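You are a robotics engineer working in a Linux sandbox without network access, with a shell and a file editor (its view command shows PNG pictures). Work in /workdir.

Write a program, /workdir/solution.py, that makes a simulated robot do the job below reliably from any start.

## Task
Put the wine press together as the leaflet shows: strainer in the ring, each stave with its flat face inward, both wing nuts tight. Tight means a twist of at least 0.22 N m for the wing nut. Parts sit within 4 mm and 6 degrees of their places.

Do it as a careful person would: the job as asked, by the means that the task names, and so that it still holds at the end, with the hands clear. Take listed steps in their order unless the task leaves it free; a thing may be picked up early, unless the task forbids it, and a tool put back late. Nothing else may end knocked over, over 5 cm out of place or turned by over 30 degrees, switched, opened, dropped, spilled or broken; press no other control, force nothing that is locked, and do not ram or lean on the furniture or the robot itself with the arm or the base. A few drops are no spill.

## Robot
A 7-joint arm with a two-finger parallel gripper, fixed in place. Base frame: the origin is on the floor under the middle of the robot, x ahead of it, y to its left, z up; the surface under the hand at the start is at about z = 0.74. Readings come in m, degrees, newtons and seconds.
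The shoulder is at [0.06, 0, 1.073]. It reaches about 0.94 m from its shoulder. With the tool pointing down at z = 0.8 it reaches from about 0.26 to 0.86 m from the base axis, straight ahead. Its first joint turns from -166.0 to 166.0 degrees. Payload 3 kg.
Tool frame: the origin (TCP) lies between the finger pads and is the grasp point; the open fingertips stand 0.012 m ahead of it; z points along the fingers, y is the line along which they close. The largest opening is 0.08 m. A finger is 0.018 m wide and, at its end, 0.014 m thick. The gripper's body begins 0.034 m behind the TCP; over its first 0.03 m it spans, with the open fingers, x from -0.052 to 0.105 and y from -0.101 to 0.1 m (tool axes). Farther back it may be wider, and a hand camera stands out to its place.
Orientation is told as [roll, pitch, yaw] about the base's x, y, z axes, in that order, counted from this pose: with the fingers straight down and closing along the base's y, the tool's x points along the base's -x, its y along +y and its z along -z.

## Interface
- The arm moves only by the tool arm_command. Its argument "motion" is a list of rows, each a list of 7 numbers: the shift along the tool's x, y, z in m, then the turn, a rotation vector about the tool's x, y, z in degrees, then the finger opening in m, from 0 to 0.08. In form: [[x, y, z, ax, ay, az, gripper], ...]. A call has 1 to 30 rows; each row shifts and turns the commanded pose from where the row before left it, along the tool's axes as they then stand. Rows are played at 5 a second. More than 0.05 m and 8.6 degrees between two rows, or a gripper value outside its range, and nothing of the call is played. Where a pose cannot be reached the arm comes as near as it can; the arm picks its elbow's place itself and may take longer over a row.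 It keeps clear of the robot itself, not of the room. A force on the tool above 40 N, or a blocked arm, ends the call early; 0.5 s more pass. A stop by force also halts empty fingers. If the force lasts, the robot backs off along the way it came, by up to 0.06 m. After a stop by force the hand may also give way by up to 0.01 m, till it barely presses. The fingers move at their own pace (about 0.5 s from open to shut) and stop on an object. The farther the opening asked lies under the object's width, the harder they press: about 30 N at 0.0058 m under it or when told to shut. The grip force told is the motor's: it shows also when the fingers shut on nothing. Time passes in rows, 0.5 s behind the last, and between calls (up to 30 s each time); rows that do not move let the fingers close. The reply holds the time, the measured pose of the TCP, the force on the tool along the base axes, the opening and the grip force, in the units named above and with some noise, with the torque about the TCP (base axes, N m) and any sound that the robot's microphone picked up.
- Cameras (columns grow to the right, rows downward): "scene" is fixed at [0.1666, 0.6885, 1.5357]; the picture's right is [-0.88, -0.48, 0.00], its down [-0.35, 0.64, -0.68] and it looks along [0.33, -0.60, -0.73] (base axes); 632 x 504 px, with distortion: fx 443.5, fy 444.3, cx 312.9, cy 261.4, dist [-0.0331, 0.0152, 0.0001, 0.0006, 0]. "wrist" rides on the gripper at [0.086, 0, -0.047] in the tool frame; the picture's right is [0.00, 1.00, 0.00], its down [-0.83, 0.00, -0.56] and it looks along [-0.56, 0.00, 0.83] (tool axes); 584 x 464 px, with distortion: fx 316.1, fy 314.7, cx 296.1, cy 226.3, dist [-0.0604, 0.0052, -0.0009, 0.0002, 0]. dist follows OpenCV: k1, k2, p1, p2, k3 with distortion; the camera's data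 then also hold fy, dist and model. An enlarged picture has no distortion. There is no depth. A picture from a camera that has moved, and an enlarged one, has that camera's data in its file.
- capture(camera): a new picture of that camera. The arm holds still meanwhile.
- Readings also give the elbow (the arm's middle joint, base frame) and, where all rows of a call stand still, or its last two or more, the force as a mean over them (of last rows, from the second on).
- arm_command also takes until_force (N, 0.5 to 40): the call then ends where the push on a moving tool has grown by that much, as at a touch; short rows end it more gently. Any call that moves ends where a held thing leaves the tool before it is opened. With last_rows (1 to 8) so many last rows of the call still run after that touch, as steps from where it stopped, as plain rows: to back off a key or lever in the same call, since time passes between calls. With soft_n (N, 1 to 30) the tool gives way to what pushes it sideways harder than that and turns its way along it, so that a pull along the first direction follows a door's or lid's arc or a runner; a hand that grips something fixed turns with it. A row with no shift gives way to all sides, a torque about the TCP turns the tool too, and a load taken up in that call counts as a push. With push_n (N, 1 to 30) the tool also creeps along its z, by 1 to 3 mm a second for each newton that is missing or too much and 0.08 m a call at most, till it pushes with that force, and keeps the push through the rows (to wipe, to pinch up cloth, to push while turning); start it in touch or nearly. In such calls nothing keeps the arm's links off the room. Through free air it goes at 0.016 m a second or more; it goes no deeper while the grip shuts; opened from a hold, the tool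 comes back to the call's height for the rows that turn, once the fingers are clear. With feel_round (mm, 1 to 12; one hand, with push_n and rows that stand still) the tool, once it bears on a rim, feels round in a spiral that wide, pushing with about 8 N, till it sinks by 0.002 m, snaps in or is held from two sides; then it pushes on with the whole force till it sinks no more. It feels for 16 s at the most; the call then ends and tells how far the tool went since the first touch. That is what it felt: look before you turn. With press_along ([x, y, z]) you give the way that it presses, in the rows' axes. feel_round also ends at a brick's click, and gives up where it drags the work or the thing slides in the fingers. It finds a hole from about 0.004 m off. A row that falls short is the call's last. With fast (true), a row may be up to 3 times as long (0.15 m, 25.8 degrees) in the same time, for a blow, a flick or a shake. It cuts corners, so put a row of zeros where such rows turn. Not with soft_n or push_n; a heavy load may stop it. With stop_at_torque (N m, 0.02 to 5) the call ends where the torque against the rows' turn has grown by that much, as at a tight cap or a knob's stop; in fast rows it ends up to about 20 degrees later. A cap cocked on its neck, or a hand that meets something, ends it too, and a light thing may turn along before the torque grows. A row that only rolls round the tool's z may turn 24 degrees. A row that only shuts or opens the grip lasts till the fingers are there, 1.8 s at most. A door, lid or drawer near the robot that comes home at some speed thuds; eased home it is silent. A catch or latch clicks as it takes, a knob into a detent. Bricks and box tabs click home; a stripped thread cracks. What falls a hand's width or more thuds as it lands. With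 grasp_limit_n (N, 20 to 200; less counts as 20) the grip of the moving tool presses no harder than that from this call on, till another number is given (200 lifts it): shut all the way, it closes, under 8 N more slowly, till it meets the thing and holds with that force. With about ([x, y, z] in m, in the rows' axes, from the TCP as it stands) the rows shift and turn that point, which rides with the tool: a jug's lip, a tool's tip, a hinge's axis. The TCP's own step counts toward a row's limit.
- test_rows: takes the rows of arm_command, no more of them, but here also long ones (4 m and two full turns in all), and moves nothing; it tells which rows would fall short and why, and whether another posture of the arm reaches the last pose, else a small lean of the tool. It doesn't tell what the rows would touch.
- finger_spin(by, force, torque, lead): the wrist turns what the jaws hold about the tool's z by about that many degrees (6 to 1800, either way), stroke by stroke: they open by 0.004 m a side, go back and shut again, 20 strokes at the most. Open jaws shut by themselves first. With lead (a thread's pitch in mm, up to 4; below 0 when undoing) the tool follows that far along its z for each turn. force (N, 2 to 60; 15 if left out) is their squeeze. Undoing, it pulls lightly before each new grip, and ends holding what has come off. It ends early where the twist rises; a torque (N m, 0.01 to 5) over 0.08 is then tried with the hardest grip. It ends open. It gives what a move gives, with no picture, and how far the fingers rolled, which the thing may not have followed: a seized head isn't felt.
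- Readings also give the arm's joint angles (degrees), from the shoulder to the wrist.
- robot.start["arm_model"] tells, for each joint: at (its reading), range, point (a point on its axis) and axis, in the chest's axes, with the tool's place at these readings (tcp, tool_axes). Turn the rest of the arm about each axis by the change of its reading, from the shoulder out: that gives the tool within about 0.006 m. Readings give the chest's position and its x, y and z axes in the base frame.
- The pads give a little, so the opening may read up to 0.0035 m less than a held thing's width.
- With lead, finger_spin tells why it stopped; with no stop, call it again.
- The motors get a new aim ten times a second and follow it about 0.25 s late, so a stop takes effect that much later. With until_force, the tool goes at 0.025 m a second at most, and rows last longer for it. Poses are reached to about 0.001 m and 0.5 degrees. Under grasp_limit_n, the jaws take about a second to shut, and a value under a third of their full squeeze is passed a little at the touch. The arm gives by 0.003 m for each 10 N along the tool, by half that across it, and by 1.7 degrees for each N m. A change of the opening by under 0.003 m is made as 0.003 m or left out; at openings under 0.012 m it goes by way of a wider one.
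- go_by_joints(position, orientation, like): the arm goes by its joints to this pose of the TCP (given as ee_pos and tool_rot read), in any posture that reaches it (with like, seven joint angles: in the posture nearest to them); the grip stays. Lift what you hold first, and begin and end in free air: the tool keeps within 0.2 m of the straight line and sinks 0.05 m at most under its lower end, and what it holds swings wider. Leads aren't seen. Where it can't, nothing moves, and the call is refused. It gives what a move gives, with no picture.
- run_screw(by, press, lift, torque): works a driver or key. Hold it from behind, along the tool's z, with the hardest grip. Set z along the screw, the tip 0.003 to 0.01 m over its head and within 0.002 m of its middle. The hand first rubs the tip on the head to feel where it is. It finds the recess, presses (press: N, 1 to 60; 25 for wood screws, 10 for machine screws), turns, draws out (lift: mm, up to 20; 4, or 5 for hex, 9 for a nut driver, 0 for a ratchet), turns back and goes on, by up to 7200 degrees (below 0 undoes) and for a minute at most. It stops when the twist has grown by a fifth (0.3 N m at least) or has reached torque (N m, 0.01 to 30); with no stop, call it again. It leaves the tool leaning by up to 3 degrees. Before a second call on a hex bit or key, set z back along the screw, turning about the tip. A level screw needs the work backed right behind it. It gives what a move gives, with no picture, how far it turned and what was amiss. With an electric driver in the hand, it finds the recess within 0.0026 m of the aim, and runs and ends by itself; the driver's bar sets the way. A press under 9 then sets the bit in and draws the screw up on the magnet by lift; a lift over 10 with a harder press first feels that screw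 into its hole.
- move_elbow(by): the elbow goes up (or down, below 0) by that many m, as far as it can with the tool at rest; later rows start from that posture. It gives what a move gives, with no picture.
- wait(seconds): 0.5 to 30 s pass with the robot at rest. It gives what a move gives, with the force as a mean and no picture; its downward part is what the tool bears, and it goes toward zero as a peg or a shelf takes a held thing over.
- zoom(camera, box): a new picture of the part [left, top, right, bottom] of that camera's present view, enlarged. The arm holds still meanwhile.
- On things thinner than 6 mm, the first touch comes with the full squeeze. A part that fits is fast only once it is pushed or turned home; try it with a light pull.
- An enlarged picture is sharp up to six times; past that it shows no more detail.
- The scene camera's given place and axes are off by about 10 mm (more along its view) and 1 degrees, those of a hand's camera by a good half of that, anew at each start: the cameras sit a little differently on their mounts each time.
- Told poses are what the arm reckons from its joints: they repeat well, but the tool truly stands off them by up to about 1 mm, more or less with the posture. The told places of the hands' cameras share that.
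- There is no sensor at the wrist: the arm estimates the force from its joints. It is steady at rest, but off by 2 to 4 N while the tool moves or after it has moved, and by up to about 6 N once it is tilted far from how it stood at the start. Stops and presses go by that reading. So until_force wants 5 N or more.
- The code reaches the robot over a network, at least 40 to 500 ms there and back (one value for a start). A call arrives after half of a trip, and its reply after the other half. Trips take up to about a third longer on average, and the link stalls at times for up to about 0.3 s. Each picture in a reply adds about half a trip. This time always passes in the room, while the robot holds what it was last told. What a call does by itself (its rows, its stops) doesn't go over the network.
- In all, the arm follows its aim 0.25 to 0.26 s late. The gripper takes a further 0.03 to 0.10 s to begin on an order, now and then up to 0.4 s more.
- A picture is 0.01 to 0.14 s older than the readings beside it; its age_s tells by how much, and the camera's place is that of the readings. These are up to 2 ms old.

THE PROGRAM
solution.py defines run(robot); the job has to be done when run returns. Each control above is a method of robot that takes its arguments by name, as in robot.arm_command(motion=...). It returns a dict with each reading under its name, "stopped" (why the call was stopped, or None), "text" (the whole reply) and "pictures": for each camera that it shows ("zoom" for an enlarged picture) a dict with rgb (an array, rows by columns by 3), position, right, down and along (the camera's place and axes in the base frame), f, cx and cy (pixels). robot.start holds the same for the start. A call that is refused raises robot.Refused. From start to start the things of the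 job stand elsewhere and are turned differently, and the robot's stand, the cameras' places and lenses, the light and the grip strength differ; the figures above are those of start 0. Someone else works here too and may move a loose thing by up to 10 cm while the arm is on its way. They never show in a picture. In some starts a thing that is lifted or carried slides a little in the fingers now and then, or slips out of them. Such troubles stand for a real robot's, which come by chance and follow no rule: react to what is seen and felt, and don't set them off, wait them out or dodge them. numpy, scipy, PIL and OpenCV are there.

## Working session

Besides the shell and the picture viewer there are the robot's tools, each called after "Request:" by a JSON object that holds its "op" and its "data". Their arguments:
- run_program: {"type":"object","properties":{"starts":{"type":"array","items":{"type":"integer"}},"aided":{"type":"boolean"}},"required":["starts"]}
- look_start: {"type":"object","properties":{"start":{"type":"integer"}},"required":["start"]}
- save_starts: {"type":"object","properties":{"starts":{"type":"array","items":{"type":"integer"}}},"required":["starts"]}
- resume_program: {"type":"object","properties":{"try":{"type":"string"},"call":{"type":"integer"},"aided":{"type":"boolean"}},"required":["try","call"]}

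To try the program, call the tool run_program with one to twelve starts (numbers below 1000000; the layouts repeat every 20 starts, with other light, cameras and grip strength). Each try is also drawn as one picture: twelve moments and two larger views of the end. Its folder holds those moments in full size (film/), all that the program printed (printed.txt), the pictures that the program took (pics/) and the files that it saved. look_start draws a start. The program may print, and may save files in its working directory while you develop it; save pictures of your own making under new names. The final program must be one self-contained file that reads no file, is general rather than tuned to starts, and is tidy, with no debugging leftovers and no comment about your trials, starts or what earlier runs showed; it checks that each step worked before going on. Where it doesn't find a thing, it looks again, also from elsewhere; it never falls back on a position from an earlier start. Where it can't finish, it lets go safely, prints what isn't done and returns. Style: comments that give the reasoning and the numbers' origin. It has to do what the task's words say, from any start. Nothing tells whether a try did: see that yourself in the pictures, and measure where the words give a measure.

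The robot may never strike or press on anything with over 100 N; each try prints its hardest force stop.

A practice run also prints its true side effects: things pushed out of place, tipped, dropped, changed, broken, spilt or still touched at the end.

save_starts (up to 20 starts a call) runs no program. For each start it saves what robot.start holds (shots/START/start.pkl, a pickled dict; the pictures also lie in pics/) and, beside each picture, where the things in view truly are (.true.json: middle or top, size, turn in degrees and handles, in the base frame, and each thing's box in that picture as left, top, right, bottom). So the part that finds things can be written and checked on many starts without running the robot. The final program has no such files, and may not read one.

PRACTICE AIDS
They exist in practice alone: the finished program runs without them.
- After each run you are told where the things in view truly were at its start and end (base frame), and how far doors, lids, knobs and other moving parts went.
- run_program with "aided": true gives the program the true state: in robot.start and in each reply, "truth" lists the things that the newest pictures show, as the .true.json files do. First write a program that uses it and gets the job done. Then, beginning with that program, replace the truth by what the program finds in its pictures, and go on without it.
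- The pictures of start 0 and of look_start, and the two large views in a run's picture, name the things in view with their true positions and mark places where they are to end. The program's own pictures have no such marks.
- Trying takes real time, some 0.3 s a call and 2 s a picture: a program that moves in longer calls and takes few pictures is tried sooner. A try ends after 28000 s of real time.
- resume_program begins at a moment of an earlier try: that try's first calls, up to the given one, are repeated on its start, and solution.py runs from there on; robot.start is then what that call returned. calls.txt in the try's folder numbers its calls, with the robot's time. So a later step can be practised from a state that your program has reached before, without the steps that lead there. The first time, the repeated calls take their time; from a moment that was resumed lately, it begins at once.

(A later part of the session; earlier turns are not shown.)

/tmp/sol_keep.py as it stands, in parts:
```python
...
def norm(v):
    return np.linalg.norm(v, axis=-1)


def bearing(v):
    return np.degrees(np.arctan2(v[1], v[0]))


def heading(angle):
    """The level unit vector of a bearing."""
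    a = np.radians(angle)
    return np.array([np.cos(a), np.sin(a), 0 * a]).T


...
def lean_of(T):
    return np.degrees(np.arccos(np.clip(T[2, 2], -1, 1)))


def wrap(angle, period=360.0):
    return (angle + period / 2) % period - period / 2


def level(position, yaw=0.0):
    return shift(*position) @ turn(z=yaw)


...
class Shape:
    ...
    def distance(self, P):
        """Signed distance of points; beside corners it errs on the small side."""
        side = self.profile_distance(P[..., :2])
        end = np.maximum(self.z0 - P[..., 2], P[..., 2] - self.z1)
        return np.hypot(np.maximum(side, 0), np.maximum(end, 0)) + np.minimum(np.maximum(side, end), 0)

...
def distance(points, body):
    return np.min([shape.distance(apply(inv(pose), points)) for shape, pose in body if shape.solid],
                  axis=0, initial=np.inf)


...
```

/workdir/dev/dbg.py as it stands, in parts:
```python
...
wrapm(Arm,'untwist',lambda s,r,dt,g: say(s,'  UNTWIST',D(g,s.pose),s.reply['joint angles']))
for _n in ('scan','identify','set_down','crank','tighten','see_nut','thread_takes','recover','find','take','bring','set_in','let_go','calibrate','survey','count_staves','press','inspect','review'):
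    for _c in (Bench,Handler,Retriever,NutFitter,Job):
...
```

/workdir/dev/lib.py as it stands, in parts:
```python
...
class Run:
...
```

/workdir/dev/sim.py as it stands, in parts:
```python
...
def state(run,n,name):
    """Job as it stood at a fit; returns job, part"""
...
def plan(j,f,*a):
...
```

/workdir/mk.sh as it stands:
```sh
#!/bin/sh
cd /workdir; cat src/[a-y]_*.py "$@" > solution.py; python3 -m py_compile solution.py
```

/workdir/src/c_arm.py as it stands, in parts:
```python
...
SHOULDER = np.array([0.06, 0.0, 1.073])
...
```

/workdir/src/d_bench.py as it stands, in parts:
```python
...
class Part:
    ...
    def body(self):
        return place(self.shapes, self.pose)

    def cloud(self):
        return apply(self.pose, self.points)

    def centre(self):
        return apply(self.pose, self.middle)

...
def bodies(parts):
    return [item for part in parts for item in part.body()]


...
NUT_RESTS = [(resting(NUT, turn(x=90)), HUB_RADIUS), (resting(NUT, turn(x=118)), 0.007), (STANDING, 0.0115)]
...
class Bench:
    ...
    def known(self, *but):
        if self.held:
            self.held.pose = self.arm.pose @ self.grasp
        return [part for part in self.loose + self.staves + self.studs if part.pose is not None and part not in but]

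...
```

```bash
cd /workdir && nproc && ls runs | tail -22 && cd dev && cat > t23.py <<'EOF'
from sim import *
import multiprocessing as mp, io, contextlib as cl
def world(run):
    R=Run(run)
    n=[f[0] for f in R.fits if f[1]=='hoop' and not f[7] and f[2][2,3]>.85 and f[3]>.5][0]
    j,p=state(run,n,'hoop'); return j
def one(a):
    run,seed=a; j=W[run]; rng=np.random.default_rng(seed); nut=j.nuts[seed%2]; keep=nut.pose
    while True:
        c=(nut.centre() if seed%4<2 else j.pan.centre())*[1,1,0]+[0,0,j.table]+(rng.uniform(0,.1) if seed%4<2 else rng.uniform(.13,.22))*heading(rng.uniform(0,360))
        nut.pose=level(c,rng.uniform(0,360))@NUT_RESTS[rng.choice(3,p=[.5,.3,.2])][0]
        pts=nut.cloud()
        if min(distance(pts+[0,0,h],bodies(j.known(nut))).min() for h in(0,.03))>.015 and distance(pts,j.top).max()<-.01 and distance(pts,j.fixtures).min()>.02 and .3<norm(c[:2]-[.06,0])<.8: break
        nut.pose=keep
    o=io.StringIO()
    with cl.redirect_stdout(o): plan(j,j.set_down,nut)
    s=f"{run} {seed} r {norm(c[:2]-[.06,0]):.2f} lean {lean_of(nut.pose):.0f} from pan {norm((c-j.pan.centre())[:2]):.2f} at {wrap(bearing(c-j.pan.centre())-bearing(c-SHOULDER)):.0f} gap {min((round(float(distance(nut.cloud(),q.body()).min()),3),q.name) for q in j.known(nut))} fix {distance(pts,j.fixtures).min():.2f}"+o.getvalue().rstrip()
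    nut.pose=keep; return s
W={r:world(r) for r in('030_start14','030_start15','030_start19','030_start10')}
with mp.Pool(int(sys.argv[1])) as P:
    for s in P.imap(one,[(r,k) for r in W for k in range(int(sys.argv[2]))]): print(s[:230],flush=True)
EOF
OMP_NUM_THREADS=1 OPENBLAS_NUM_THREADS=1 timeout 560 python3 t23.py $(nproc) 16
```

```text
2
024_start17
024_start18
024_start3
024_start5
024_start8
024_start9
025_start15
025_start6
026_start11
027_start15
027_start6
028_start0
028_start6
029_start1
029_start15
030_start10
030_start14
030_start15
030_start19
031_start14
032_start14
033_start14
030_start14 0 r 0.78 lean 118 from pan 0.54 at -46 gap (0.137, 'rack') fix 0.09  options 12312 9.3 s cost 128 open 0.058 [[0.77, -55.24, -9.86, -6.84], [0.51, 113.95, -14.62, -6.5], [0.51, -66.0, 27.41, 12.2]]
030_start14 1 r 0.76 lean 0 from pan 0.20 at -2 gap (0.079, 'pan') fix 0.07  options 31248 2.9 s cost 0 open 0.058 [[0.76, 95.21, 9.96, 0.91], [0.51, 76.12, 9.71, -2.4]]
030_start14 2 r 0.42 lean 90 from pan 0.18 at -131 gap (0.069, 'pan') fix 0.37  options 18504 1.7 s cost 5 open 0.058 [[0.42, 125.15, 17.99, 12.67], [0.48, -77.41, 51.73, 11.55]]
030_start14 3 r 0.53 lean 90 from pan 0.14 at 94 gap (0.021, 'pan') fix 0.24  options 18504 19.7 s cost 130 open 0.044 [[0.53, -69.04, -14.01, -5.36], [0.47, -73.82, -14.41, -4.18], [0.48, 16.0, -8.27, 28.84]]
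030_start14 4 r 0.62 lean 90 from pan 0.40 at -62 gap (0.084, 'rack') fix 0.22  options 18504 1.3 s cost 5 open 0.058 [[0.62, 74.1, 21.16, -6.03], [0.51, 113.48, -48.61, -21.12]]
030_start14 5 r 0.70 lean 90 from pan 0.15 at -11 gap (0.031, 'pan') fix 0.12  options 18504 5.8 s cost 130 open 0.044 [[0.7, 141.24, 9.39, 11.7], [0.5, 75.85, 14.54, -3.67], [0.51, -14.0, 7.26, 29.11]]
030_start14 6 r 0.63 lean 90 from pan 0.18 at 60 gap (0.046, 'pan') fix 0.17  options 18504 14.3 s cost 130 open 0.044 [[0.62, -110.79, -0.0, 0.0], [0.5, -81.91, -0.0, -0.0], [0.51, 8.0, -4.18, 29.71]]
030_start14 7 r 0.57 lean 0 from pan 0.16 at -77 gap (0.027, 'pan') fix 0.30  options 31248 1.5 s cost 0 open 0.058 [[0.57, 60.61, 17.43, -9.82], [0.51, 76.24, 19.43, -4.76]]
030_start14 8 r 0.74 lean 118 from pan 0.48 at -49 gap (0.073, 'rack') fix 0.14  options 12312 2.1 s cost 128 open 0.058 [[0.75, 197.94, -0.0, 0.0], [0.51, -66.2, 25.62, 11.3], [0.51, 114.0, -27.41, -12.2]]
030_start14 9 r 0.75 lean 0 from pan 0.20 at -7 gap (0.089, 'pan') fix 0.08  options 31248 1.9 s cost 0 open 0.058 [[0.75, 174.77, 0.0, 0.0], [0.51, -74.0, -0.0, -0.0]]
030_start14 10 r 0.76 lean 90 from pan 0.22 at 20 gap (0.017, 'wing nut') fix 0.04  stuck 18504 23.5
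030_start14 11 r 0.47 lean 90 from pan 0.14 at 120 gap (0.031, 'pan') fix 0.29  options 18504 1.8 s cost 10 open 0.058 [[0.48, 65.67, -36.45, 16.48], [0.48, -74.31, -21.18, -5.95]]
030_start14 12 r 0.73 lean 90 from pan 0.48 at -50 gap (0.078, 'rack') fix 0.14  options 18504 1.3 s cost 10 open 0.058 [[0.74, 151.96, 5.64, 10.59], [0.51, 113.69, -45.78, -20.09]]
030_start14 13 r 0.72 lean 90 from pan 0.17 at -12 gap (0.059, 'pan') fix 0.11  options 18504 12.1 s cost 100 open 0.058 [[0.72, 158.09, 4.48, 11.13], [0.51, -73.2, -11.49, -3.47], [0.51, -74.0, 28.84, 8.27]]
030_start14 14 r 0.62 lean 0 from pan 0.20 at 63 gap (0.051, 'crossbar') fix 0.18  options 31248 1.1 s cost 0 open 0.058 [[0.62, -83.55, -0.0, -0.0], [0.51, 8.0, 0.0, -0.0]]
030_start14 15 r 0.51 lean 90 from pan 0.19 at -94 gap (0.056, 'pan') fix 0.35  options 18504 15.6 s cost 100 open 0.058 [[0.52, 6.61, 1.38, -11.92], [0.48, -77.14, -11.7, -2.67], [0.48, -78.0, 29.34, 6.24]]
030_start15 0 r 0.78 lean 118 from pan 0.41 at -62 gap (0.047, 'rack') fix 0.19  options 12312 8.1 s cost 128 open 0.058 [[0.78, 142.89, -7.24, -9.57], [0.45, -84.06, -15.91, -1.66], [0.45, -84.0, 29.84, 3.14]]
030_start15 1 r 0.69 lean 0 from pan 0.54 at -67 gap (0.125, 'rack') fix 0.12  options 31248 1.2 s cost 0 open 0.058 [[0.69, -31.89, -0.0, -0.0], [0.66, -84.0, -0.0, -0.0]]
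030_start15 2 r 0.55 lean 90 from pan 0.15 at -158 gap (0.031, 'pan') fix 0.25  options 18504 17.4 s cost 100 open 0.058 [[0.55, 76.54, 21.4, -5.12], [0.45, -83.06, -21.84, -2.66], [0.45, -84.0, 29.84, 3.14]]
030_start15 3 r 0.64 lean 90 from pan 0.14 at 105 gap (0.021, 'pan') fix 0.12  options 18504 7.5 s cost 130 open 0.044 [[0.64, -58.25, -12.76, -7.89], [0.48, 173.35, 1.74, 14.9], [0.48, -96.0, 29.84, -3.14]]
030_start15 4 r 0.79 lean 90 from pan 0.45 at -61 gap (0.085, 'rack') fix 0.14  options 18504 1.4 s cost 5 open 0.058 [[0.79, 79.4, 21.62, -4.05], [0.45, 65.42, -48.2, 22.05]]
030_start15 5 r 0.68 lean 90 from pan 0.59 at -66 gap (0.163, 'rack') fix 0.09  options 18504 1.8 s cost 10 open 0.058 [[0.68, 106.38, -38.38, -11.28], [0.66, -84.24, -21.89, -2.21]]
030_start15 6 r 0.73 lean 90 from pan 0.18 at 70 gap (0.054, 'pan') fix 0.05  stuck 18504 11.5
030_start15 7 r 0.59 lean 90 from pan 0.20 at 113 gap (0.031, 'crossbar') fix 0.17  options 18504 12.1 s cost 130 open 0.044 [[0.58, 53.41, 0.0, -0.0], [0.48, 23.4, 0.0, -0.0], [0.48, -66.0, 27.41, 12.2]]
030_start15 8 r 0.77 lean 90 from pan 0.40 at -64 gap (0.04, 'rack') fix 0.19  options 18504 1.6 s cost 100 open 0.058 [[0.78, 168.47, 0.0, 0.0], [0.45, 96.7, 0.0, 0.0], [0.45, -84.0, 29.84, 3.14]]
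030_start15 9 r 0.62 lean 118 from pan 0.43 at -81 gap (0.075, 'rack') fix 0.23  options 12312 8.6 s cost 128 open 0.058 [[0.61, 124.49, -9.89, -6.8], [0.6, -88.04, -15.99, -0.55], [0.6, -88.0, 29.98, 1.05]]
030_start15 10 r 0.55 lean 90 from pan 0.16 at -149 gap (0.037, 'pan') fix 0.26  options 18504 21.8 s cost 130 open 0.044 [[0.55, 22.15, 0.0, -0.0], [0.45, 5.31, 0.0, -0.0], [0.45, -84.0, 29.84, 3.14]]
030_start15 11 r 0.59 lean 90 from pan 0.14 at 131 gap (0.015, 'pan') fix 0.16  stuck 18504 32.3
030_start15 12 r 0.79 lean 90 from pan 0.38 at -61 gap (0.025, 'rack') fix 0.21  options 18504 4.4 s cost 10 open 0.058 [[0.79, -39.53, -7.64, -9.26], [0.45, 35.78, -29.23, 40.56]]
030_start15 13 r 0.65 lean 90 from pan 0.52 at -72 gap (0.117, 'rack') fix 0.16  options 18504 1.4 s cost 5 open 0.058 [[0.64, -43.81, -15.23, -15.88], [0.6, 91.52, -52.98, -1.41]]
030_start15 14 r 0.72 lean 0 from pan 0.20 at 74 gap (0.053, 'crossbar') fix 0.06  options 31248 1.6 s cost 0 open 0.058 [[0.72, 106.6, -9.58, -2.86], [0.48, -65.88, 9.13, 4.09]]
030_start15 15 r 0.80 lean 0 from pan 0.18 at -49 gap (0.047, 'rack') fix 0.26  options 31248 1.2 s cost 0 open 0.058 [[0.8, 68.23, 9.29, -3.71], [0.48, 84.13, 9.95, -1.02]]
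030_start19 0 r 0.49 lean 90 from pan 0.17 at -111 gap (0.053, 'pan') fix 0.39  options 18504 1.2 s cost 5 open 0.058 [[0.49, 64.04, 19.78, -9.63], [0.48, -89.4, 53.0, 0.56]]
030_start19 1 r 0.75 lean 0 from pan 0.49 at -50 gap (0.119, 'rack') fix 0.14  options 31248 1.1 s cost 0 open 0.058 [[0.75, -53.57, -0.0, -0.0], [0.51, -74.0, -0.0, -0.0]]
030_start19 2 r 0.41 lean 90 from pan 0.18 at -143 gap (0.069, 'pan') fix 0.41  options 18504 1.6 s cost 5 open 0.058 [[0.41, 112.37, 20.34, 8.37], [0.48, -89.4, 53.0, 0.56]]
030_start19 3 r 0.56 lean 90 from pan 0.14 at 85 gap (0.031, 'pan') fix 0.22  options 18504 16.3 s cost 130 open 0.044 [[0.56, -78.34, -14.69, -3.03], [0.57, 183.45, -0.9, 14.97], [0.57, -86.0, 29.93, 2.09]]
030_start19 4 r 0.38 lean 90 from pan 0.23 at -139 gap (0.104, 'pan') fix 0.46  options 18504 1.3 s cost 10 open 0.058 [[0.37, 40.1, 7.73, -9.18], [0.48, -89.65, 50.0, 0.31]]
030_start19 5 r 0.71 lean 90 from pan 0.51 at -52 gap (0.142, 'rack') fix 0.10  options 18504 1.4 s cost 5 open 0.058 [[0.71, -96.06, -21.88, 2.32], [0.51, 79.44, -52.1, 9.71]]
030_start19 6 r 0.66 lean 90 from pan 0.18 at 52 gap (0.024, 'crossbar') fix 0.14  stuck 18504 16.1
030_start19 7 r 0.59 lean 90 from pan 0.19 at -75 gap (0.051, 'pan') fix 0.35  options 18504 7.8 s cost 100 open 0.058 [[0.58, -29.33, 19.6, 34.87], [0.51, 106.47, -38.36, -11.34], [0.51, -74.0, 28.84, 8.27]]
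030_start19 8 r 0.48 lean 118 from pan 0.24 at -98 gap (0.09, 'pan') fix 0.38  options 12312 10.4 s cost 128 open 0.058 [[0.48, -7.2, 1.5, 11.91], [0.48, 90.05, 16.0, 0.02], [0.48, 90.0, -30.0, 0.0]]
030_start19 9 r 0.75 lean 0 from pan 0.52 at -49 gap (0.129, 'rack') fix 0.10  options 31248 1.4 s cost 0 open 0.058 [[0.75, 26.05, 0.0, -0.0], [0.51, 76.0, 0.0, -0.0]]
030_start19 10 r 0.74 lean 0 from pan 0.18 at -6 gap (0.057, 'pan') fix 0.10  options 31248 9.1 s cost 6 open 0.058 [[0.74, -76.82, 9.74, 2.28], [0.51, 63.84, -8.98, 4.41]]
030_start19 11 r 0.51 lean 90 from pan 0.14 at 109 gap (0.031, 'pan') fix 0.27  options 18504 14.6 s cost 130 open 0.044 [[0.5, -33.41, -8.26, -12.52], [0.53, -81.92, -14.85, -2.11], [0.54, 8.0, -4.18, 29.71]]
030_start19 12 r 0.47 lean 90 from pan 0.24 at -101 gap (0.096, 'pan') fix 0.39  options 18504 1.6 s cost 5 open 0.058 [[0.47, 126.55, 17.67, 13.1], [0.48, -89.4, 53.0, 0.56]]
030_start19 13 r 0.74 lean 90 from pan 0.53 at -50 gap (0.148, 'rack') fix 0.08  options 18504 1.8 s cost 5 open 0.058 [[0.73, 10.58, 4.04, -21.63], [0.51, 79.44, -52.1, 9.71]]
030_start19 14 r 0.44 lean 118 from pan 0.19 at 125 gap (0.075, 'pan') fix 0.34  options 12312 10.7 s cost 128 open 0.058 [[0.44, -68.76, -0.0, -0.0], [0.48, 90.23, -28.0, -0.11], [0.48, -90.0, 30.0, -0.0]]
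030_start19 15 r 0.75 lean 90 from pan 0.18 at -3 gap (0.061, 'pan') fix 0.09  options 18504 26.7 s cost 130 open 0.044 [[0.75, 203.3, -0.0, 0.0], [0.51, 15.41, 0.0, -0.0], [0.51, -74.0, 28.84, 8.27]]
030_start10 0 r 0.55 lean 90 from pan 0.39 at -56 gap (0.059, 'wing nut') fix 0.25  options 18504 1.5 s cost 10 open 0.058 [[0.56, 19.18, -13.14, 37.78], [0.63, 42.17, 14.77, -16.31]]
030_start10 1 r 0.55 lean 0 from pan 0.27 at -58 gap (0.053, 'rack') fix 0.35  options 31248 1.1 s cost 0 open 0.058 [[0.55, 41.81, 0.0, -0.0], [0.45, -4.0, -0.0, -0.0]]
030_start10 2 r 0.33 lean 90 from pan 0.15 at 148 gap (0.035, 'pan') fix 0.33  options 18504 20.9 s cost 130 open 0.044 [[0.33, -27.03, -0.0, -0.0], [0.48, 1.35, 0.0, -0.0], [0.48, -88.0, 29.98, 1.05]]
030_start10 3 r 0.35 lean 90 from pan 0.14 at -143 gap (0.027, 'pan') fix 0.34  options 18504 6.3 s cost 130 open 0.044 [[0.35, 54.04, 0.0, -0.0], [0.44, -94.05, -0.0, 0.0], [0.45, -4.0, 2.09, 29.93]]
030_start10 4 r 0.63 lean 90 from pan 0.50 at -47 gap (0.16, 'wing nut') fix 0.14  options 18504 1.6 s cost 10 open 0.058 [[0.64, 183.37, -0.71, 11.98], [0.63, 71.74, -47.48, 15.66]]
030_start10 5 r 0.60 lean 90 from pan 0.32 at -50 gap (0.024, 'rack') fix 0.30  options 18504 1.7 s cost 5 open 0.058 [[0.6, -1.72, -0.66, -21.99], [0.45, -93.36, 52.91, -3.11]]
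030_start10 6 r 0.54 lean 90 from pan 0.22 at -58 gap (0.02, 'rack') fix 0.33  options 18504 1.2 s cost 5 open 0.058 [[0.54, 47.29, 16.17, -14.92], [0.48, 91.4, -52.98, -1.29]]
030_start10 7 r 0.65 lean 90 from pan 0.19 at 10 gap (0.049, 'pan') fix 0.05  options 18504 13.3 s cost 100 open 0.058 [[0.64, 56.61, -18.37, 12.11], [0.48, 92.88, -21.97, -1.11], [0.48, -88.0, 29.98, 1.05]]
030_start10 8 r 0.61 lean 118 from pan 0.39 at -49 gap (0.062, 'wing nut') fix 0.24  options 12312 10.5 s cost 128 open 0.058 [[0.61, -65.12, -10.89, -5.05], [0.63, -77.96, 15.65, 3.34], [0.63, 102.0, -29.34, -6.24]]
030_start10 9 r 0.44 lean 118 from pan 0.28 at -77 gap (0.128, 'pan') fix 0.38  options 12312 2.4 s cost 131 open 0.058 [[0.44, 33.93, 0.0, -0.0], [0.48, 92.23, -27.98, -1.09], [0.48, -88.0, 29.98, 1.05]]
030_start10 10 r 0.38 lean 90 from pan 0.22 at 98 gap (0.078, 'pan') fix 0.30  options 18504 1.3 s cost 10 open 0.058 [[0.38, 52.02, 9.46, -7.38], [0.48, 91.65, -49.98, -1.44]]
030_start10 11 r 0.39 lean 90 from pan 0.14 at -113 gap (0.033, 'pan') fix 0.33  options 18504 9.3 s cost 130 open 0.044 [[0.4, 103.33, 14.6, 3.46], [0.45, 175.31, 1.23, 14.95], [0.45, -94.0, 29.93, -2.09]]
030_start10 12 r 0.62 lean 90 from pan 0.40 at -49 gap (0.069, 'wing nut') fix 0.22  options 18504 2.0 s cost 10 open 0.058 [[0.62, 68.79, -37.29, 14.47], [0.63, 42.17, 14.77, -16.31]]
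030_start10 13 r 0.53 lean 90 from pan 0.29 at -61 gap (0.079, 'wing nut') fix 0.34  options 18504 1.1 s cost 10 open 0.058 [[0.53, 35.28, 6.93, -9.8], [0.45, 25.84, -21.79, 45.0]]
030_start10 14 r 0.43 lean 118 from pan 0.19 at -88 gap (0.066, 'pan') fix 0.36  options 12312 10.5 s cost 128 open 0.058 [[0.43, -100.65, 11.79, -2.22], [0.48, -88.05, -15.99, -0.54], [0.48, -88.0, 29.98, 1.05]]
030_start10 15 r 0.65 lean 90 from pan 0.19 at -11 gap (0.054, 'pan') fix 0.12  options 18504 19.1 s cost 100 open 0.058 [[0.65, -91.3, 29.99, -0.68], [0.48, 92.76, -29.97, -1.45], [0.48, -88.0, 29.98, 1.05]]
```

```bash
cd /workdir && grep -n "lay_out" src/*.py && sed -i "s/'inspect','review'):\n    for/&/; s/for _n in ('scan',/for _n in ('lay_out','scan',/" dev/dbg.py && cat dev/e5.py && ./mk.sh dev/dbg.py dev/e5.py && python3 -c "import solution" && rm -f log.txt
```

```text
src/g_nuts.py:65:    def lay_out(self, nut):
src/h_job.py:81:                *[("laying out a wing nut", functools.partial(self.lay_out, nut)) for nut in self.nuts],

_steps=Job.steps
def _s(self):
    def logged(name,action):
        def go():
            log('=====',name,self.setbacks)
            if self.setbacks>5 or self.arm.reply['time']>3000: raise RuntimeError('dev abort')
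            action()
        return name,go
    return [logged(*s) for s in _steps(self) if not any(s[0].startswith(k) for k in SKIP)]
Job.steps=_s
_run=run
SKIP=()
def run(robot):
    t=time.time()
    try: _run(robot)
    except Exception: print(traceback.format_exc()[-900:])
    dump(); print('real',round(time.time()-t))
```

Request:
{"op": "run_program", "data": {"starts": [14,15,2,3,4,5]}}

```text
start 14: the program ran to its end; ended at 1449 s after 1157 calls; force stops 0; side effects: none; picture: runs/034_start14/film.png
truly, at the start (base frame, m): press pan middle [0.437, 0.409, 0.838], turned -57.0 degrees; stave ring middle [0.155, 0.496, 0.75], turned -56.0 degrees; round strainer middle [0.599, 0.143, 0.756], turned 165.0 degrees; oak stave middle [0.626, 0.318, 0.798], turned -140.0 degrees; oak stave middle [0.663, 0.275, 0.798], turned -140.0 degrees; oak stave middle [0.699, 0.232, 0.798], turned -140.0 degrees; oak stave middle [0.735, 0.19, 0.798], turned -140.0 degrees; oak stave middle [0.666, 0.352, 0.798], turned -140.0 degrees; oak stave middle [0.702, 0.309, 0.798], turned -140.0 degrees; oak stave middle [0.738, 0.266, 0.798], turned -140.0 degrees; oak stave middle [0.775, 0.223, 0.798], turned -140.0 degrees; oak stave middle [0.706, 0.385, 0.798], turned -140.0 degrees; oak stave middle [0.742, 0.342, 0.798], turned -140.0 degrees; oak stave middle [0.778, 0.3, 0.798], turned -140.0 degrees; oak stave middle [0.814, 0.257, 0.798], turned -140.0 degrees; basket hoop middle [0.015, 0.635, 0.749], turned 95.0 degrees
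truly, at the end (base frame, m): press pan middle [0.437, 0.409, 0.838], turned -57.0 degrees; stave ring middle [0.446, 0.417, 0.795], turned -95.0 degrees; round strainer middle [0.447, 0.416, 0.801], turned -162.0 degrees; oak stave middle [0.471, 0.364, 0.842], turned -65.0 degrees; oak stave middle [0.441, 0.359, 0.842], turned -95.0 degrees; oak stave middle [0.412, 0.369, 0.842], turned -125.0 degrees; oak stave middle [0.393, 0.392, 0.842], turned -155.0 degrees; oak stave middle [0.388, 0.421, 0.842], turned 175.0 degrees; oak stave middle [0.398, 0.45, 0.842], turned 145.0 degrees; oak stave middle [0.421, 0.469, 0.842], turned 115.0 degrees; oak stave middle [0.451, 0.475, 0.842], turned 85.0 degrees; oak stave middle [0.479, 0.465, 0.842], turned 55.0 degrees; oak stave middle [0.499, 0.442, 0.842], turned 25.0 degrees; oak stave middle [0.504, 0.412, 0.842], turned -5.0 degrees; oak stave middle [0.494, 0.384, 0.842], turned -35.0 degrees; basket hoop middle [0.446, 0.416, 0.887], turned 92.0 degrees
stave 11: the stave does not go in
laying out a wing nut: no pose of the hand is both in reach and clear
The wine press is assembled.
real 1622

start 15: the program ran to its end; ended at 1384 s after 1096 calls; force stops 0; side effects: none; picture: runs/034_start15/film.png
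truly, at the start (base frame, m): press pan middle [0.592, 0.445, 0.838], turned 46.0 degrees; stave ring middle [0.421, 0.298, 0.75], turned 39.0 degrees; round strainer middle [0.533, 0.175, 0.756], turned -175.0 degrees; oak stave middle [0.612, 0.257, 0.798], turned -135.0 degrees; oak stave middle [0.652, 0.217, 0.798], turned -135.0 degrees; oak stave middle [0.691, 0.178, 0.798], turned -135.0 degrees; oak stave middle [0.731, 0.138, 0.798], turned -135.0 degrees; oak stave middle [0.649, 0.294, 0.798], turned -135.0 degrees; oak stave middle [0.689, 0.254, 0.798], turned -135.0 degrees; oak stave middle [0.728, 0.214, 0.798], turned -135.0 degrees; oak stave middle [0.768, 0.175, 0.798], turned -135.0 degrees; oak stave middle [0.686, 0.331, 0.798], turned -135.0 degrees; oak stave middle [0.725, 0.291, 0.798], turned -135.0 degrees; oak stave middle [0.765, 0.251, 0.798], turned -135.0 degrees; oak stave middle [0.804, 0.211, 0.798], turned -135.0 degrees; basket hoop middle [0.086, 0.627, 0.749], turned -25.0 degrees
truly, at the end (base frame, m): press pan middle [0.592, 0.445, 0.838], turned 46.0 degrees; stave ring middle [0.584, 0.452, 0.795], turned 138.0 degrees; round strainer middle [0.584, 0.453, 0.801], turned -129.0 degrees; oak stave middle [0.596, 0.509, 0.842], turned 78.0 degrees; oak stave middle [0.623, 0.495, 0.842], turned 48.0 degrees; oak stave middle [0.639, 0.47, 0.842], turned 18.0 degrees; oak stave middle [0.602, 0.396, 0.842], turned -73.0 degrees; oak stave middle [0.641, 0.44, 0.842], turned -12.0 degrees; oak stave middle [0.627, 0.413, 0.842], turned -43.0 degrees; oak stave middle [0.571, 0.395, 0.842], turned -102.0 degrees; oak stave middle [0.527, 0.465, 0.842], turned 168.0 degrees; oak stave middle [0.544, 0.409, 0.842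], turned -132.0 degrees; oak stave middle [0.528, 0.434, 0.842], turned -162.0 degrees; oak stave middle [0.541, 0.491, 0.842], turned 138.0 degrees; oak stave middle [0.566, 0.508, 0.842], turned 107.0 degrees; basket hoop middle [0.584, 0.452, 0.887], turned -67.0 degrees
stave 10: the arm did not get to its aim (stopped in row 18: the held thing left the tool; the commanded pose is now the measured one)
wing nut 1: no pose of the hand is both in reach and clear
wing nut 1: no pose of the hand is both in reach and clear
wing nut 1: no pose of the hand is both in reach and clear
wing nut 1: no pose of the hand is both in reach and clear
wing nut 1: no pose of the hand is both in reach and clear
wing nut 1: no pose of the hand is both in reach and clear
Traceback (most recent call last):
  File "solution.py", line 2196, in run
    try: _run(robot)
         ~~~~^^^^^^^
  File "solution.py", line 2114, in run
    undone = list(itertools.dropwhile(lambda step: job.persist(*step), job.steps()))
  File "solution.py", line 2114, in <lambda>
    undone = list(itertools.dropwhile(lambda step: job.persist(*step), job.steps()))
                                                   ~~~~~~~~~~~^^^^^^^
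  File "solution.py", line 2093, in persist
    action()
    ~~~~~~^^
  File "solution.py", line 2187, in go
    if self.setbacks>5 or self.arm.reply['time']>3000: raise RuntimeError('dev abort')
                                                       ^^^^^^^^^^^^^^^^^^^^^^^^^^^^^^^
RuntimeError: dev abort

real 1343

start 2: the program ran to its end; ended at 1789 s after 1292 calls; force stops 0; side effects: none; picture: runs/034_start2/film.png
truly, at the start (base frame, m): press pan middle [0.381, 0.29, 0.838], turned -22.0 degrees; stave ring middle [0.163, 0.43, 0.75], turned -129.0 degrees; round strainer middle [0.583, 0.417, 0.756], turned -65.0 degrees; oak stave middle [0.586, 0.225, 0.798], turned -141.0 degrees; oak stave middle [0.621, 0.181, 0.798], turned -141.0 degrees; oak stave middle [0.656, 0.137, 0.798], turned -141.0 degrees; oak stave middle [0.691, 0.094, 0.798], turned -141.0 degrees; oak stave middle [0.626, 0.257, 0.798], turned -141.0 degrees; oak stave middle [0.661, 0.213, 0.798], turned -141.0 degrees; oak stave middle [0.697, 0.17, 0.798], turned -141.0 degrees; oak stave middle [0.732, 0.126, 0.798], turned -141.0 degrees; oak stave middle [0.667, 0.29, 0.798], turned -141.0 degrees; oak stave middle [0.702, 0.246, 0.798], turned -141.0 degrees; oak stave middle [0.737, 0.202, 0.798], turned -141.0 degrees; oak stave middle [0.772, 0.159, 0.798], turned -141.0 degrees; basket hoop middle [0.039, 0.591, 0.749], turned 22.0 degrees
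truly, at the end (base frame, m): press pan middle [0.381, 0.289, 0.838], turned -22.0 degrees; stave ring middle [0.384, 0.301, 0.795], turned -180.0 degrees; round strainer middle [0.385, 0.3, 0.801], turned -27.0 degrees; oak stave middle [0.413, 0.25, 0.842], turned -60.0 degrees; oak stave middle [0.384, 0.242, 0.842], turned -90.0 degrees; oak stave middle [0.355, 0.25, 0.842], turned -120.0 degrees; oak stave middle [0.326, 0.3, 0.842], turned -180.0 degrees; oak stave middle [0.334, 0.271, 0.842], turned -150.0 degrees; oak stave middle [0.334, 0.33, 0.842], turned 150.0 degrees; oak stave middle [0.355, 0.351, 0.842], turned 120.0 degrees; oak stave middle [0.413, 0.351, 0.842], turned 60.0 degrees; oak stave middle [0.384, 0.359, 0.842], turned 90.0 degrees; oak stave middle [0.435, 0.33, 0.842], turned 30.0 degrees; oak stave middle [0.435, 0.272, 0.842], turned -29.0 degrees; basket hoop middle [0.384, 0.3, 0.887], turned -37.0 degrees; press crossbar middle [0.385, 0.299, 0.943], turned -23.0 degrees
strainer: the strainer is no longer where it was
stave 1: the arm did not get to its aim (stopped in row 4: the held thing left the tool; the commanded pose is now the measured one)
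stave 11: the stave does not go in
wing nut 1: the arm did not get to its aim (stopped in row 4: the held thing left the tool; the commanded pose is now the measured one)
wing nut 1: the fingers did not close on the wing nut
The wine press is assembled.
real 1813

start 3: the program ran to its end; ended at 1381 s after 996 calls; force stops 0; side effects: none; picture: runs/034_start3/film.png
truly, at the start (base frame, m): press pan middle [0.348, 0.367, 0.838], turned -41.0 degrees; stave ring middle [0.142, 0.472, 0.75], turned 125.0 degrees; round strainer middle [0.503, 0.492, 0.756], turned -24.0 degrees; oak stave middle [0.542, 0.245, 0.798], turned -124.0 degrees; oak stave middle [0.589, 0.214, 0.798], turned -124.0 degrees; oak stave middle [0.636, 0.183, 0.798], turned -124.0 degrees; oak stave middle [0.682, 0.152, 0.798], turned -124.0 degrees; oak stave middle [0.571, 0.288, 0.798], turned -124.0 degrees; oak stave middle [0.618, 0.257, 0.798], turned -124.0 degrees; oak stave middle [0.664, 0.226, 0.798], turned -124.0 degrees; oak stave middle [0.711, 0.195, 0.798], turned -124.0 degrees; oak stave middle [0.6, 0.331, 0.798], turned -124.0 degrees; oak stave middle [0.646, 0.301, 0.798], turned -124.0 degrees; oak stave middle [0.693, 0.27, 0.798], turned -124.0 degrees; oak stave middle [0.74, 0.239, 0.798], turned -124.0 degrees; basket hoop middle [-0.017, 0.652, 0.749], turned 17.0 degrees
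truly, at the end (base frame, m): press pan middle [0.348, 0.367, 0.838], turned -41.0 degrees; stave ring middle [0.355, 0.375, 0.795], turned 109.0 degrees; round strainer middle [0.355, 0.375, 0.801], turned -35.0 degrees; oak stave middle [0.374, 0.32, 0.842], turned -71.0 degrees; oak stave middle [0.317, 0.332, 0.842], turned -131.0 degrees; oak stave middle [0.311, 0.414, 0.842], turned 139.0 degrees; oak stave middle [0.344, 0.318, 0.842], turned -101.0 degrees; oak stave middle [0.3, 0.356, 0.842], turned -161.0 degrees; oak stave middle [0.336, 0.43, 0.842], turned 108.0 degrees; oak stave middle [0.394, 0.419, 0.842], turned 48.0 degrees; oak stave middle [0.298, 0.387, 0.842], turned 169.0 degrees; oak stave middle [0.367, 0.433, 0.842], turned 79.0 degrees; oak stave middle [0.411, 0.394, 0.842], turned 19.0 degrees; basket hoop middle [0.355, 0.375, 0.887], turned -24.0 degrees; press crossbar middle [0.355, 0.376, 0.943], turned -41.0 degrees; wing nut middle [0.277, 0.444, 0.938], turned 16.0 degrees
The wine press is assembled.
real 1373

start 4: the program ran to its end; ended at 1710 s after 1009 calls; force stops 0; side effects: none; picture: runs/034_start4/film.png
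truly, at the start (base frame, m): press pan middle [0.31, 0.283, 0.838], turned 12.0 degrees; stave ring middle [0.133, 0.442, 0.75], turned 139.0 degrees; round strainer middle [0.419, 0.097, 0.756], turned 44.0 degrees; oak stave middle [0.562, 0.234, 0.798], turned -169.0 degrees; oak stave middle [0.573, 0.179, 0.798], turned -169.0 degrees; oak stave middle [0.583, 0.124, 0.798], turned -169.0 degrees; oak stave middle [0.593, 0.069, 0.798], turned -169.0 degrees; oak stave middle [0.613, 0.244, 0.798], turned -169.0 degrees; oak stave middle [0.624, 0.189, 0.798], turned -169.0 degrees; oak stave middle [0.634, 0.134, 0.798], turned -169.0 degrees; oak stave middle [0.645, 0.079, 0.798], turned -169.0 degrees; oak stave middle [0.665, 0.254, 0.798], turned -169.0 degrees; oak stave middle [0.675, 0.198, 0.798], turned -169.0 degrees; oak stave middle [0.685, 0.143, 0.798], turned -169.0 degrees; oak stave middle [0.696, 0.088, 0.798], turned -169.0 degrees; basket hoop middle [-0.068, 0.577, 0.749], turned 69.0 degrees
truly, at the end (base frame, m): press pan middle [0.307, 0.277, 0.838], turned 17.0 degrees; stave ring middle [0.304, 0.287, 0.795], turned 167.0 degrees; round strainer middle [0.303, 0.288, 0.801], turned 62.0 degrees; oak stave middle [0.321, 0.231, 0.842], turned -73.0 degrees; oak stave middle [0.347, 0.248, 0.842], turned -43.0 degrees; oak stave middle [0.36, 0.305, 0.842], turned 17.0 degrees; oak stave middle [0.247, 0.301, 0.842], turned 167.0 degrees; oak stave middle [0.248, 0.27, 0.842], turned -163.0 degrees; oak stave middle [0.291, 0.23, 0.842], turned -103.0 degrees; oak stave middle [0.264, 0.245, 0.842], turned -133.0 degrees; oak stave middle [0.343, 0.33, 0.842], turned 48.0 degrees; oak stave middle [0.317, 0.344, 0.842],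 turned 77.0 degrees; oak stave middle [0.261, 0.327, 0.842], turned 137.0 degrees; oak stave middle [0.287, 0.343, 0.842], turned 107.0 degrees; basket hoop middle [0.303, 0.288, 0.888], turned -5.0 degrees; press crossbar middle [0.304, 0.288, 0.943], turned -163.0 degrees
laying out a wing nut: no pose of the hand is both in reach and clear
The wine press is assembled.
real 1584

start 5: the program ran to its end; ended at 287 s after 199 calls; force stops 0; side effects: none; picture: runs/034_start5/film.png
truly, at the start (base frame, m): press pan middle [0.492, -0.046, 0.838], turned -6.0 degrees; stave ring middle [0.435, 0.163, 0.75], turned -92.0 degrees; round strainer middle [0.449, -0.321, 0.756], turned 180.0 degrees; oak stave middle [0.569, -0.223, 0.798], turned 176.0 degrees; oak stave middle [0.565, -0.279, 0.798], turned 176.0 degrees; oak stave middle [0.561, -0.335, 0.798], turned 176.0 degrees; oak stave middle [0.556, -0.391, 0.798], turned 176.0 degrees; oak stave middle [0.621, -0.227, 0.798], turned 176.0 degrees; oak stave middle [0.617, -0.283, 0.798], turned 176.0 degrees; oak stave middle [0.612, -0.339, 0.798], turned 176.0 degrees; oak stave middle [0.608, -0.395, 0.798], turned 176.0 degrees; oak stave middle [0.673, -0.232, 0.798], turned 176.0 degrees; oak stave middle [0.669, -0.287, 0.798], turned 176.0 degrees; oak stave middle [0.664, -0.343, 0.798], turned 176.0 degrees; oak stave middle [0.66, -0.399, 0.798], turned 176.0 degrees; basket hoop middle [0.436, 0.434, 0.749], turned 36.0 degrees
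truly, at the end (base frame, m): press pan middle [0.492, -0.046, 0.838], turned -6.0 degrees; stave ring middle [0.435, 0.163, 0.75], turned -92.0 degrees; round strainer middle [0.449, -0.321, 0.756], turned 180.0 degrees; oak stave middle [0.569, -0.223, 0.798], turned 176.0 degrees; oak stave middle [0.565, -0.279, 0.798], turned 176.0 degrees; oak stave middle [0.561, -0.335, 0.798], turned 176.0 degrees; oak stave middle [0.556, -0.391, 0.798], turned 176.0 degrees; oak stave middle [0.621, -0.227, 0.798], turned 176.0 degrees; oak stave middle [0.617, -0.283, 0.798], turned 176.0 degrees; oak stave middle [0.612, -0.339, 0.798], turned 176.0 degrees; oak stave middle [0.608, -0.395, 0.798], turned 176.0 degrees; oak stave middle [0.673, -0.232, 0.798], turned 176.0 degrees; oak stave middle [0.669, -0.287, 0.798], turned 176.0 degrees; oak stave middle [0.664, -0.343, 0.798], turned 176.0 degrees; oak stave middle [0.66, -0.399, 0.798], turned 176.0 degrees; basket hoop middle [0.436, 0.434, 0.749], turned 36.0 degrees
finding the parts: the ring was not to be seen from enough sides
finding the parts: the ring was not to be seen from enough sides
finding the parts: the ring was not to be seen from enough sides
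finding the parts: the ring was not to be seen from enough sides
finding the parts: the ring was not to be seen from enough sides
finding the parts: the ring was not to be seen from enough sides
Traceback (most recent call last):
  File "solution.py", line 2196, in run
    try: _run(robot)
         ~~~~^^^^^^^
  File "solution.py", line 2114, in run
    undone = list(itertools.dropwhile(lambda step: job.persist(*step), job.steps()))
  File "solution.py", line 2114, in <lambda>
    undone = list(itertools.dropwhile(lambda step: job.persist(*step), job.steps()))
                                                   ~~~~~~~~~~~^^^^^^^
  File "solution.py", line 2093, in persist
    action()
    ~~~~~~^^
  File "solution.py", line 2187, in go
    if self.setbacks>5 or self.arm.reply['time']>3000: raise RuntimeError('dev abort')
                                                       ^^^^^^^^^^^^^^^^^^^^^^^^^^^^^^^
RuntimeError: dev abort

real 206
```

```bash
cd /workdir && cut -c1-200 runs/034_start5/log.txt | head -60; ls runs/034_start5/*.jpg | head -30
```

```text
   0.0 ===== finding the parts 0
   0.0   choose 0.5s cost 0 open 0.080 [[0.58, 0.1, -0.06, 34.0]]
   4.6   choose 0.2s cost 0 open 0.080 [[0.58, 0.1, -0.06, 34.0]]
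  10.6   choose 0.2s cost 0 open 0.080 [[0.58, 0.1, -0.06, 34.0]]
  15.1   choose 0.2s cost 0 open 0.080 [[0.62, 0.1, -0.01, 5.0]]
  20.1 survey  67s 
  20.1   choose 6.4s cost 0 open 0.080 [[0.45, 0.12, -0.07, 34.0]]
  44.0   fit 000_ring pic 5  0.28 [ 1.9 11.3  4.3][ 0.1 -0.1  0.4] [[0.4435 0.1581 0.7443] yaw 0.4 lean 0.1]
  44.0   fit 001_ring pic 5  0.58 [ 3.8 14.4 -7.9][ 0.3 -0.6 -1.6] [[0.4454 0.1612 0.7321] yaw 8.4 lean 0.7]
  44.0   fit 002_ring pic 5  0.67 [ 3.8 14.4 -7.9][ 0.1 -0.2  3.2] [[0.4454 0.1613 0.7321] yaw 23.2 lean 0.2]
  44.0   fit 003_ring pic 5  1.0 [ 0.7 -0.5 -8.5][-0.   0.  -1.8] [[0.4454 0.1613 0.7315] yaw -1.8 lean 0.0]
  44.0   fit 004_ring pic 5  0.7 [ 0.7 -0.6 -7.8][-0.   0.  -6.9] [[0.4454 0.1613 0.7322] yaw 3.1 lean 0.0]
  44.0   fit 005_ring pic 5  0.69 [ 0.7 -0.6 -7.9][-0.  -0.1  3.2] [[0.4454 0.1613 0.7321] yaw 23.2 lean 0.1]
  44.0 identify ring 9s True
  44.0 identify ring 9s True
  44.0 identify ring 9s True
  44.0 find ring 9s 
  44.0 find ring 9s 
  44.0   choose 0.4s cost 0 open 0.080 [[0.41, -97.31, -4.96, 0.64]]
  51.6   fit 006_ring pic 6  1.0 [ -8.3 -10.6   6.7][-0.1 -0.  -0. ] [[0.4372 0.1508 0.7381] yaw -1.9 lean 0.1]
  51.6   choose 0.2s cost 0 open 0.080 [[0.5, 0.11, -0.09, 45.0]]
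  58.6   fit 007_ring pic 7  1.0 [-1.9 -0.6 -1.8][-0.1 -0.1  0. ] [[0.4435 0.1608 0.7296] yaw -1.8 lean 0.2]
  58.6   choose 0.2s cost 8 open 0.080 [[0.35, 24.34, -2.06, 4.56]]
  64.2   fit 008_ring pic 8  1.0 [2.4 5.9 4.7][ 0.1 -0.1 -0. ] [[0.4478 0.1673 0.7361] yaw -1.9 lean 0.1]
  64.2   choose 0.2s cost 0 open 0.080 [[0.44, 107.86, 0.0, 0.0]]
  69.1   fit 009_ring pic 9  0.24 [-0.5  3.6  3.7][ 1.1  0.1 -1.7] [[0.4449 0.1649 0.7351] yaw -3.6 lean 1.1]
  69.1   choose 0.2s cost 0 open 0.080 [[0.52, 179.89, 0.0, 0.0]]
  74.3   fit 010_ring pic 10  0.16 [-3.1 -2.5  4.1][0.5 0.5 2.8] [[0.4423 0.1588 0.7356] yaw 1.0 lean 0.7]
  74.3 !! calibrate the ring was not to be seen from enough sides
  76.8 recover  1s 
  76.8 ===== finding the parts 1
  76.8   choose 0.2s cost 0 open 0.080 [[0.42, 84.19, -33.83, 3.44]]
  83.4   fit 011_ring pic 11  0.3 [-7.5  6.1 -0.5][-0.1  0.   0. ] [[0.438  0.1674 0.7309] yaw -1.8 lean 0.2]
  83.4   fit 012_ring pic 11  0.24 [-7.6  6.  -0.7][-0.1 -0.1  0.9] [[0.4379 0.1673 0.7308] yaw 9.1 lean 0.2]
  83.4   fit 013_ring pic 11  0.2 [-4.7  6.9 -1.7][-0.   0.  -0.8] [[0.4408 0.1682 0.7298] yaw 17.3 lean 0.1]
  83.4   fit 014_ring pic 11  0.99 [-1.3 -0.2 -8.8][ 0.  -0.1 -1.8] [[0.4382 0.1732 0.7312] yaw -1.8 lean 0.1]
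  83.4   fit 015_ring pic 11  0.63 [-1.2 -0.2 -8. ][-0.  -0.2 -5.7] [[0.4382 0.1731 0.732 ] yaw 4.3 lean 0.2]
  83.4   fit 016_ring pic 11  0.68 [-1.2 -0.2 -8. ][-0.  -0.1  3.2] [[0.4382 0.1731 0.732 ] yaw 23.2 lean 0.1]
  83.4 identify ring 4s True
  83.4 identify ring 4s True
  83.4 identify ring 4s True
  83.4 find ring 4s 
  83.4 find ring 4s 
  83.4   choose 0.4s cost 0 open 0.080 [[0.41, -97.42, -4.96, 0.65]]
  92.5   fit 017_ring pic 12  0.16 [-3.9 -2.8  5.6][-0.2 -0.7 -2.8] [[0.4343 0.1703 0.7368] yaw -4.6 lean 0.8]
  92.5   choose 0.2s cost 0 open 0.080 [[0.5, 0.11, -0.09, 45.0]]
  99.5   fit 018_ring pic 13  0.21 [ 5.4 -2.5 -3.1][ 0.4  0.3 -1.4] [[0.4435 0.1707 0.7281] yaw -3.2 lean 0.5]
  99.5   choose 0.2s cost 8 open 0.080 [[0.35, 24.37, -2.06, 4.55]]
 105.0   fit 019_ring pic 14  1.0 [ 9.5 -5.6  5.1][ 0.1 -0.  -0.1] [[0.4477 0.1676 0.7363] yaw -1.9 lean 0.1]
 105.0   choose 0.3s cost 0 open 0.080 [[0.44, 107.94, 0.0, 0.0]]
 110.1   fit 020_ring pic 15  0.99 [-3.2  3.4  6. ][ 0.1  0.2 -0.1] [[0.4349 0.1765 0.7372] yaw -1.9 lean 0.2]
 110.1   choose 0.2s cost 0 open 0.080 [[0.51, 179.89, 0.0, 0.0]]
 115.2   fit 021_ring pic 16  0.2 [-2.2  1.2  6.9][ 0.1 -0.2 -1.2] [[0.4359 0.1743 0.7381] yaw -3.0 lean 0.3]
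 115.2 !! calibrate the ring was not to be seen from enough sides
 117.8 recover  1s 
 117.8 ===== finding the parts 2
 117.8   choose 0.2s cost 0 open 0.080 [[0.45, 27.42, -15.65, 30.18]]
 125.8   fit 022_ring pic 17  1.0 [ 6.8 -6.5 -0.1][ 0. -0. -0.] [[0.445  0.1667 0.7311] yaw -1.8 lean 0.1]
 125.8   fit 023_ring pic 17  0.67 [ 6.8 -6.6  0.7][-0.1  0.  -5.2] [[0.445  0.1666 0.7319] yaw 3.0 lean 0.1]
 125.8   fit 024_ring pic 17  0.66 [ 6.8 -6.5  0.7][-0.  -0.1  5.1] [[0.445  0.1666 0.7319] yaw 23.3 lean 0.2]
runs/034_start5/000_ring.jpg
runs/034_start5/001_ring.jpg
runs/034_start5/002_ring.jpg
runs/034_start5/003_ring.jpg
runs/034_start5/004_ring.jpg
runs/034_start5/005_ring.jpg
runs/034_start5/006_ring.jpg
runs/034_start5/007_ring.jpg
runs/034_start5/008_ring.jpg
runs/034_start5/009_ring.jpg
runs/034_start5/010_ring.jpg
runs/034_start5/011_ring.jpg
runs/034_start5/012_ring.jpg
runs/034_start5/013_ring.jpg
runs/034_start5/014_ring.jpg
runs/034_start5/015_ring.jpg
runs/034_start5/016_ring.jpg
runs/034_start5/017_ring.jpg
runs/034_start5/018_ring.jpg
runs/034_start5/019_ring.jpg
runs/034_start5/020_ring.jpg
runs/034_start5/021_ring.jpg
runs/034_start5/022_ring.jpg
runs/034_start5/023_ring.jpg
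runs/034_start5/024_ring.jpg
runs/034_start5/025_ring.jpg
runs/034_start5/026_ring.jpg
runs/034_start5/027_ring.jpg
runs/034_start5/028_ring.jpg
runs/034_start5/029_ring.jpg
```

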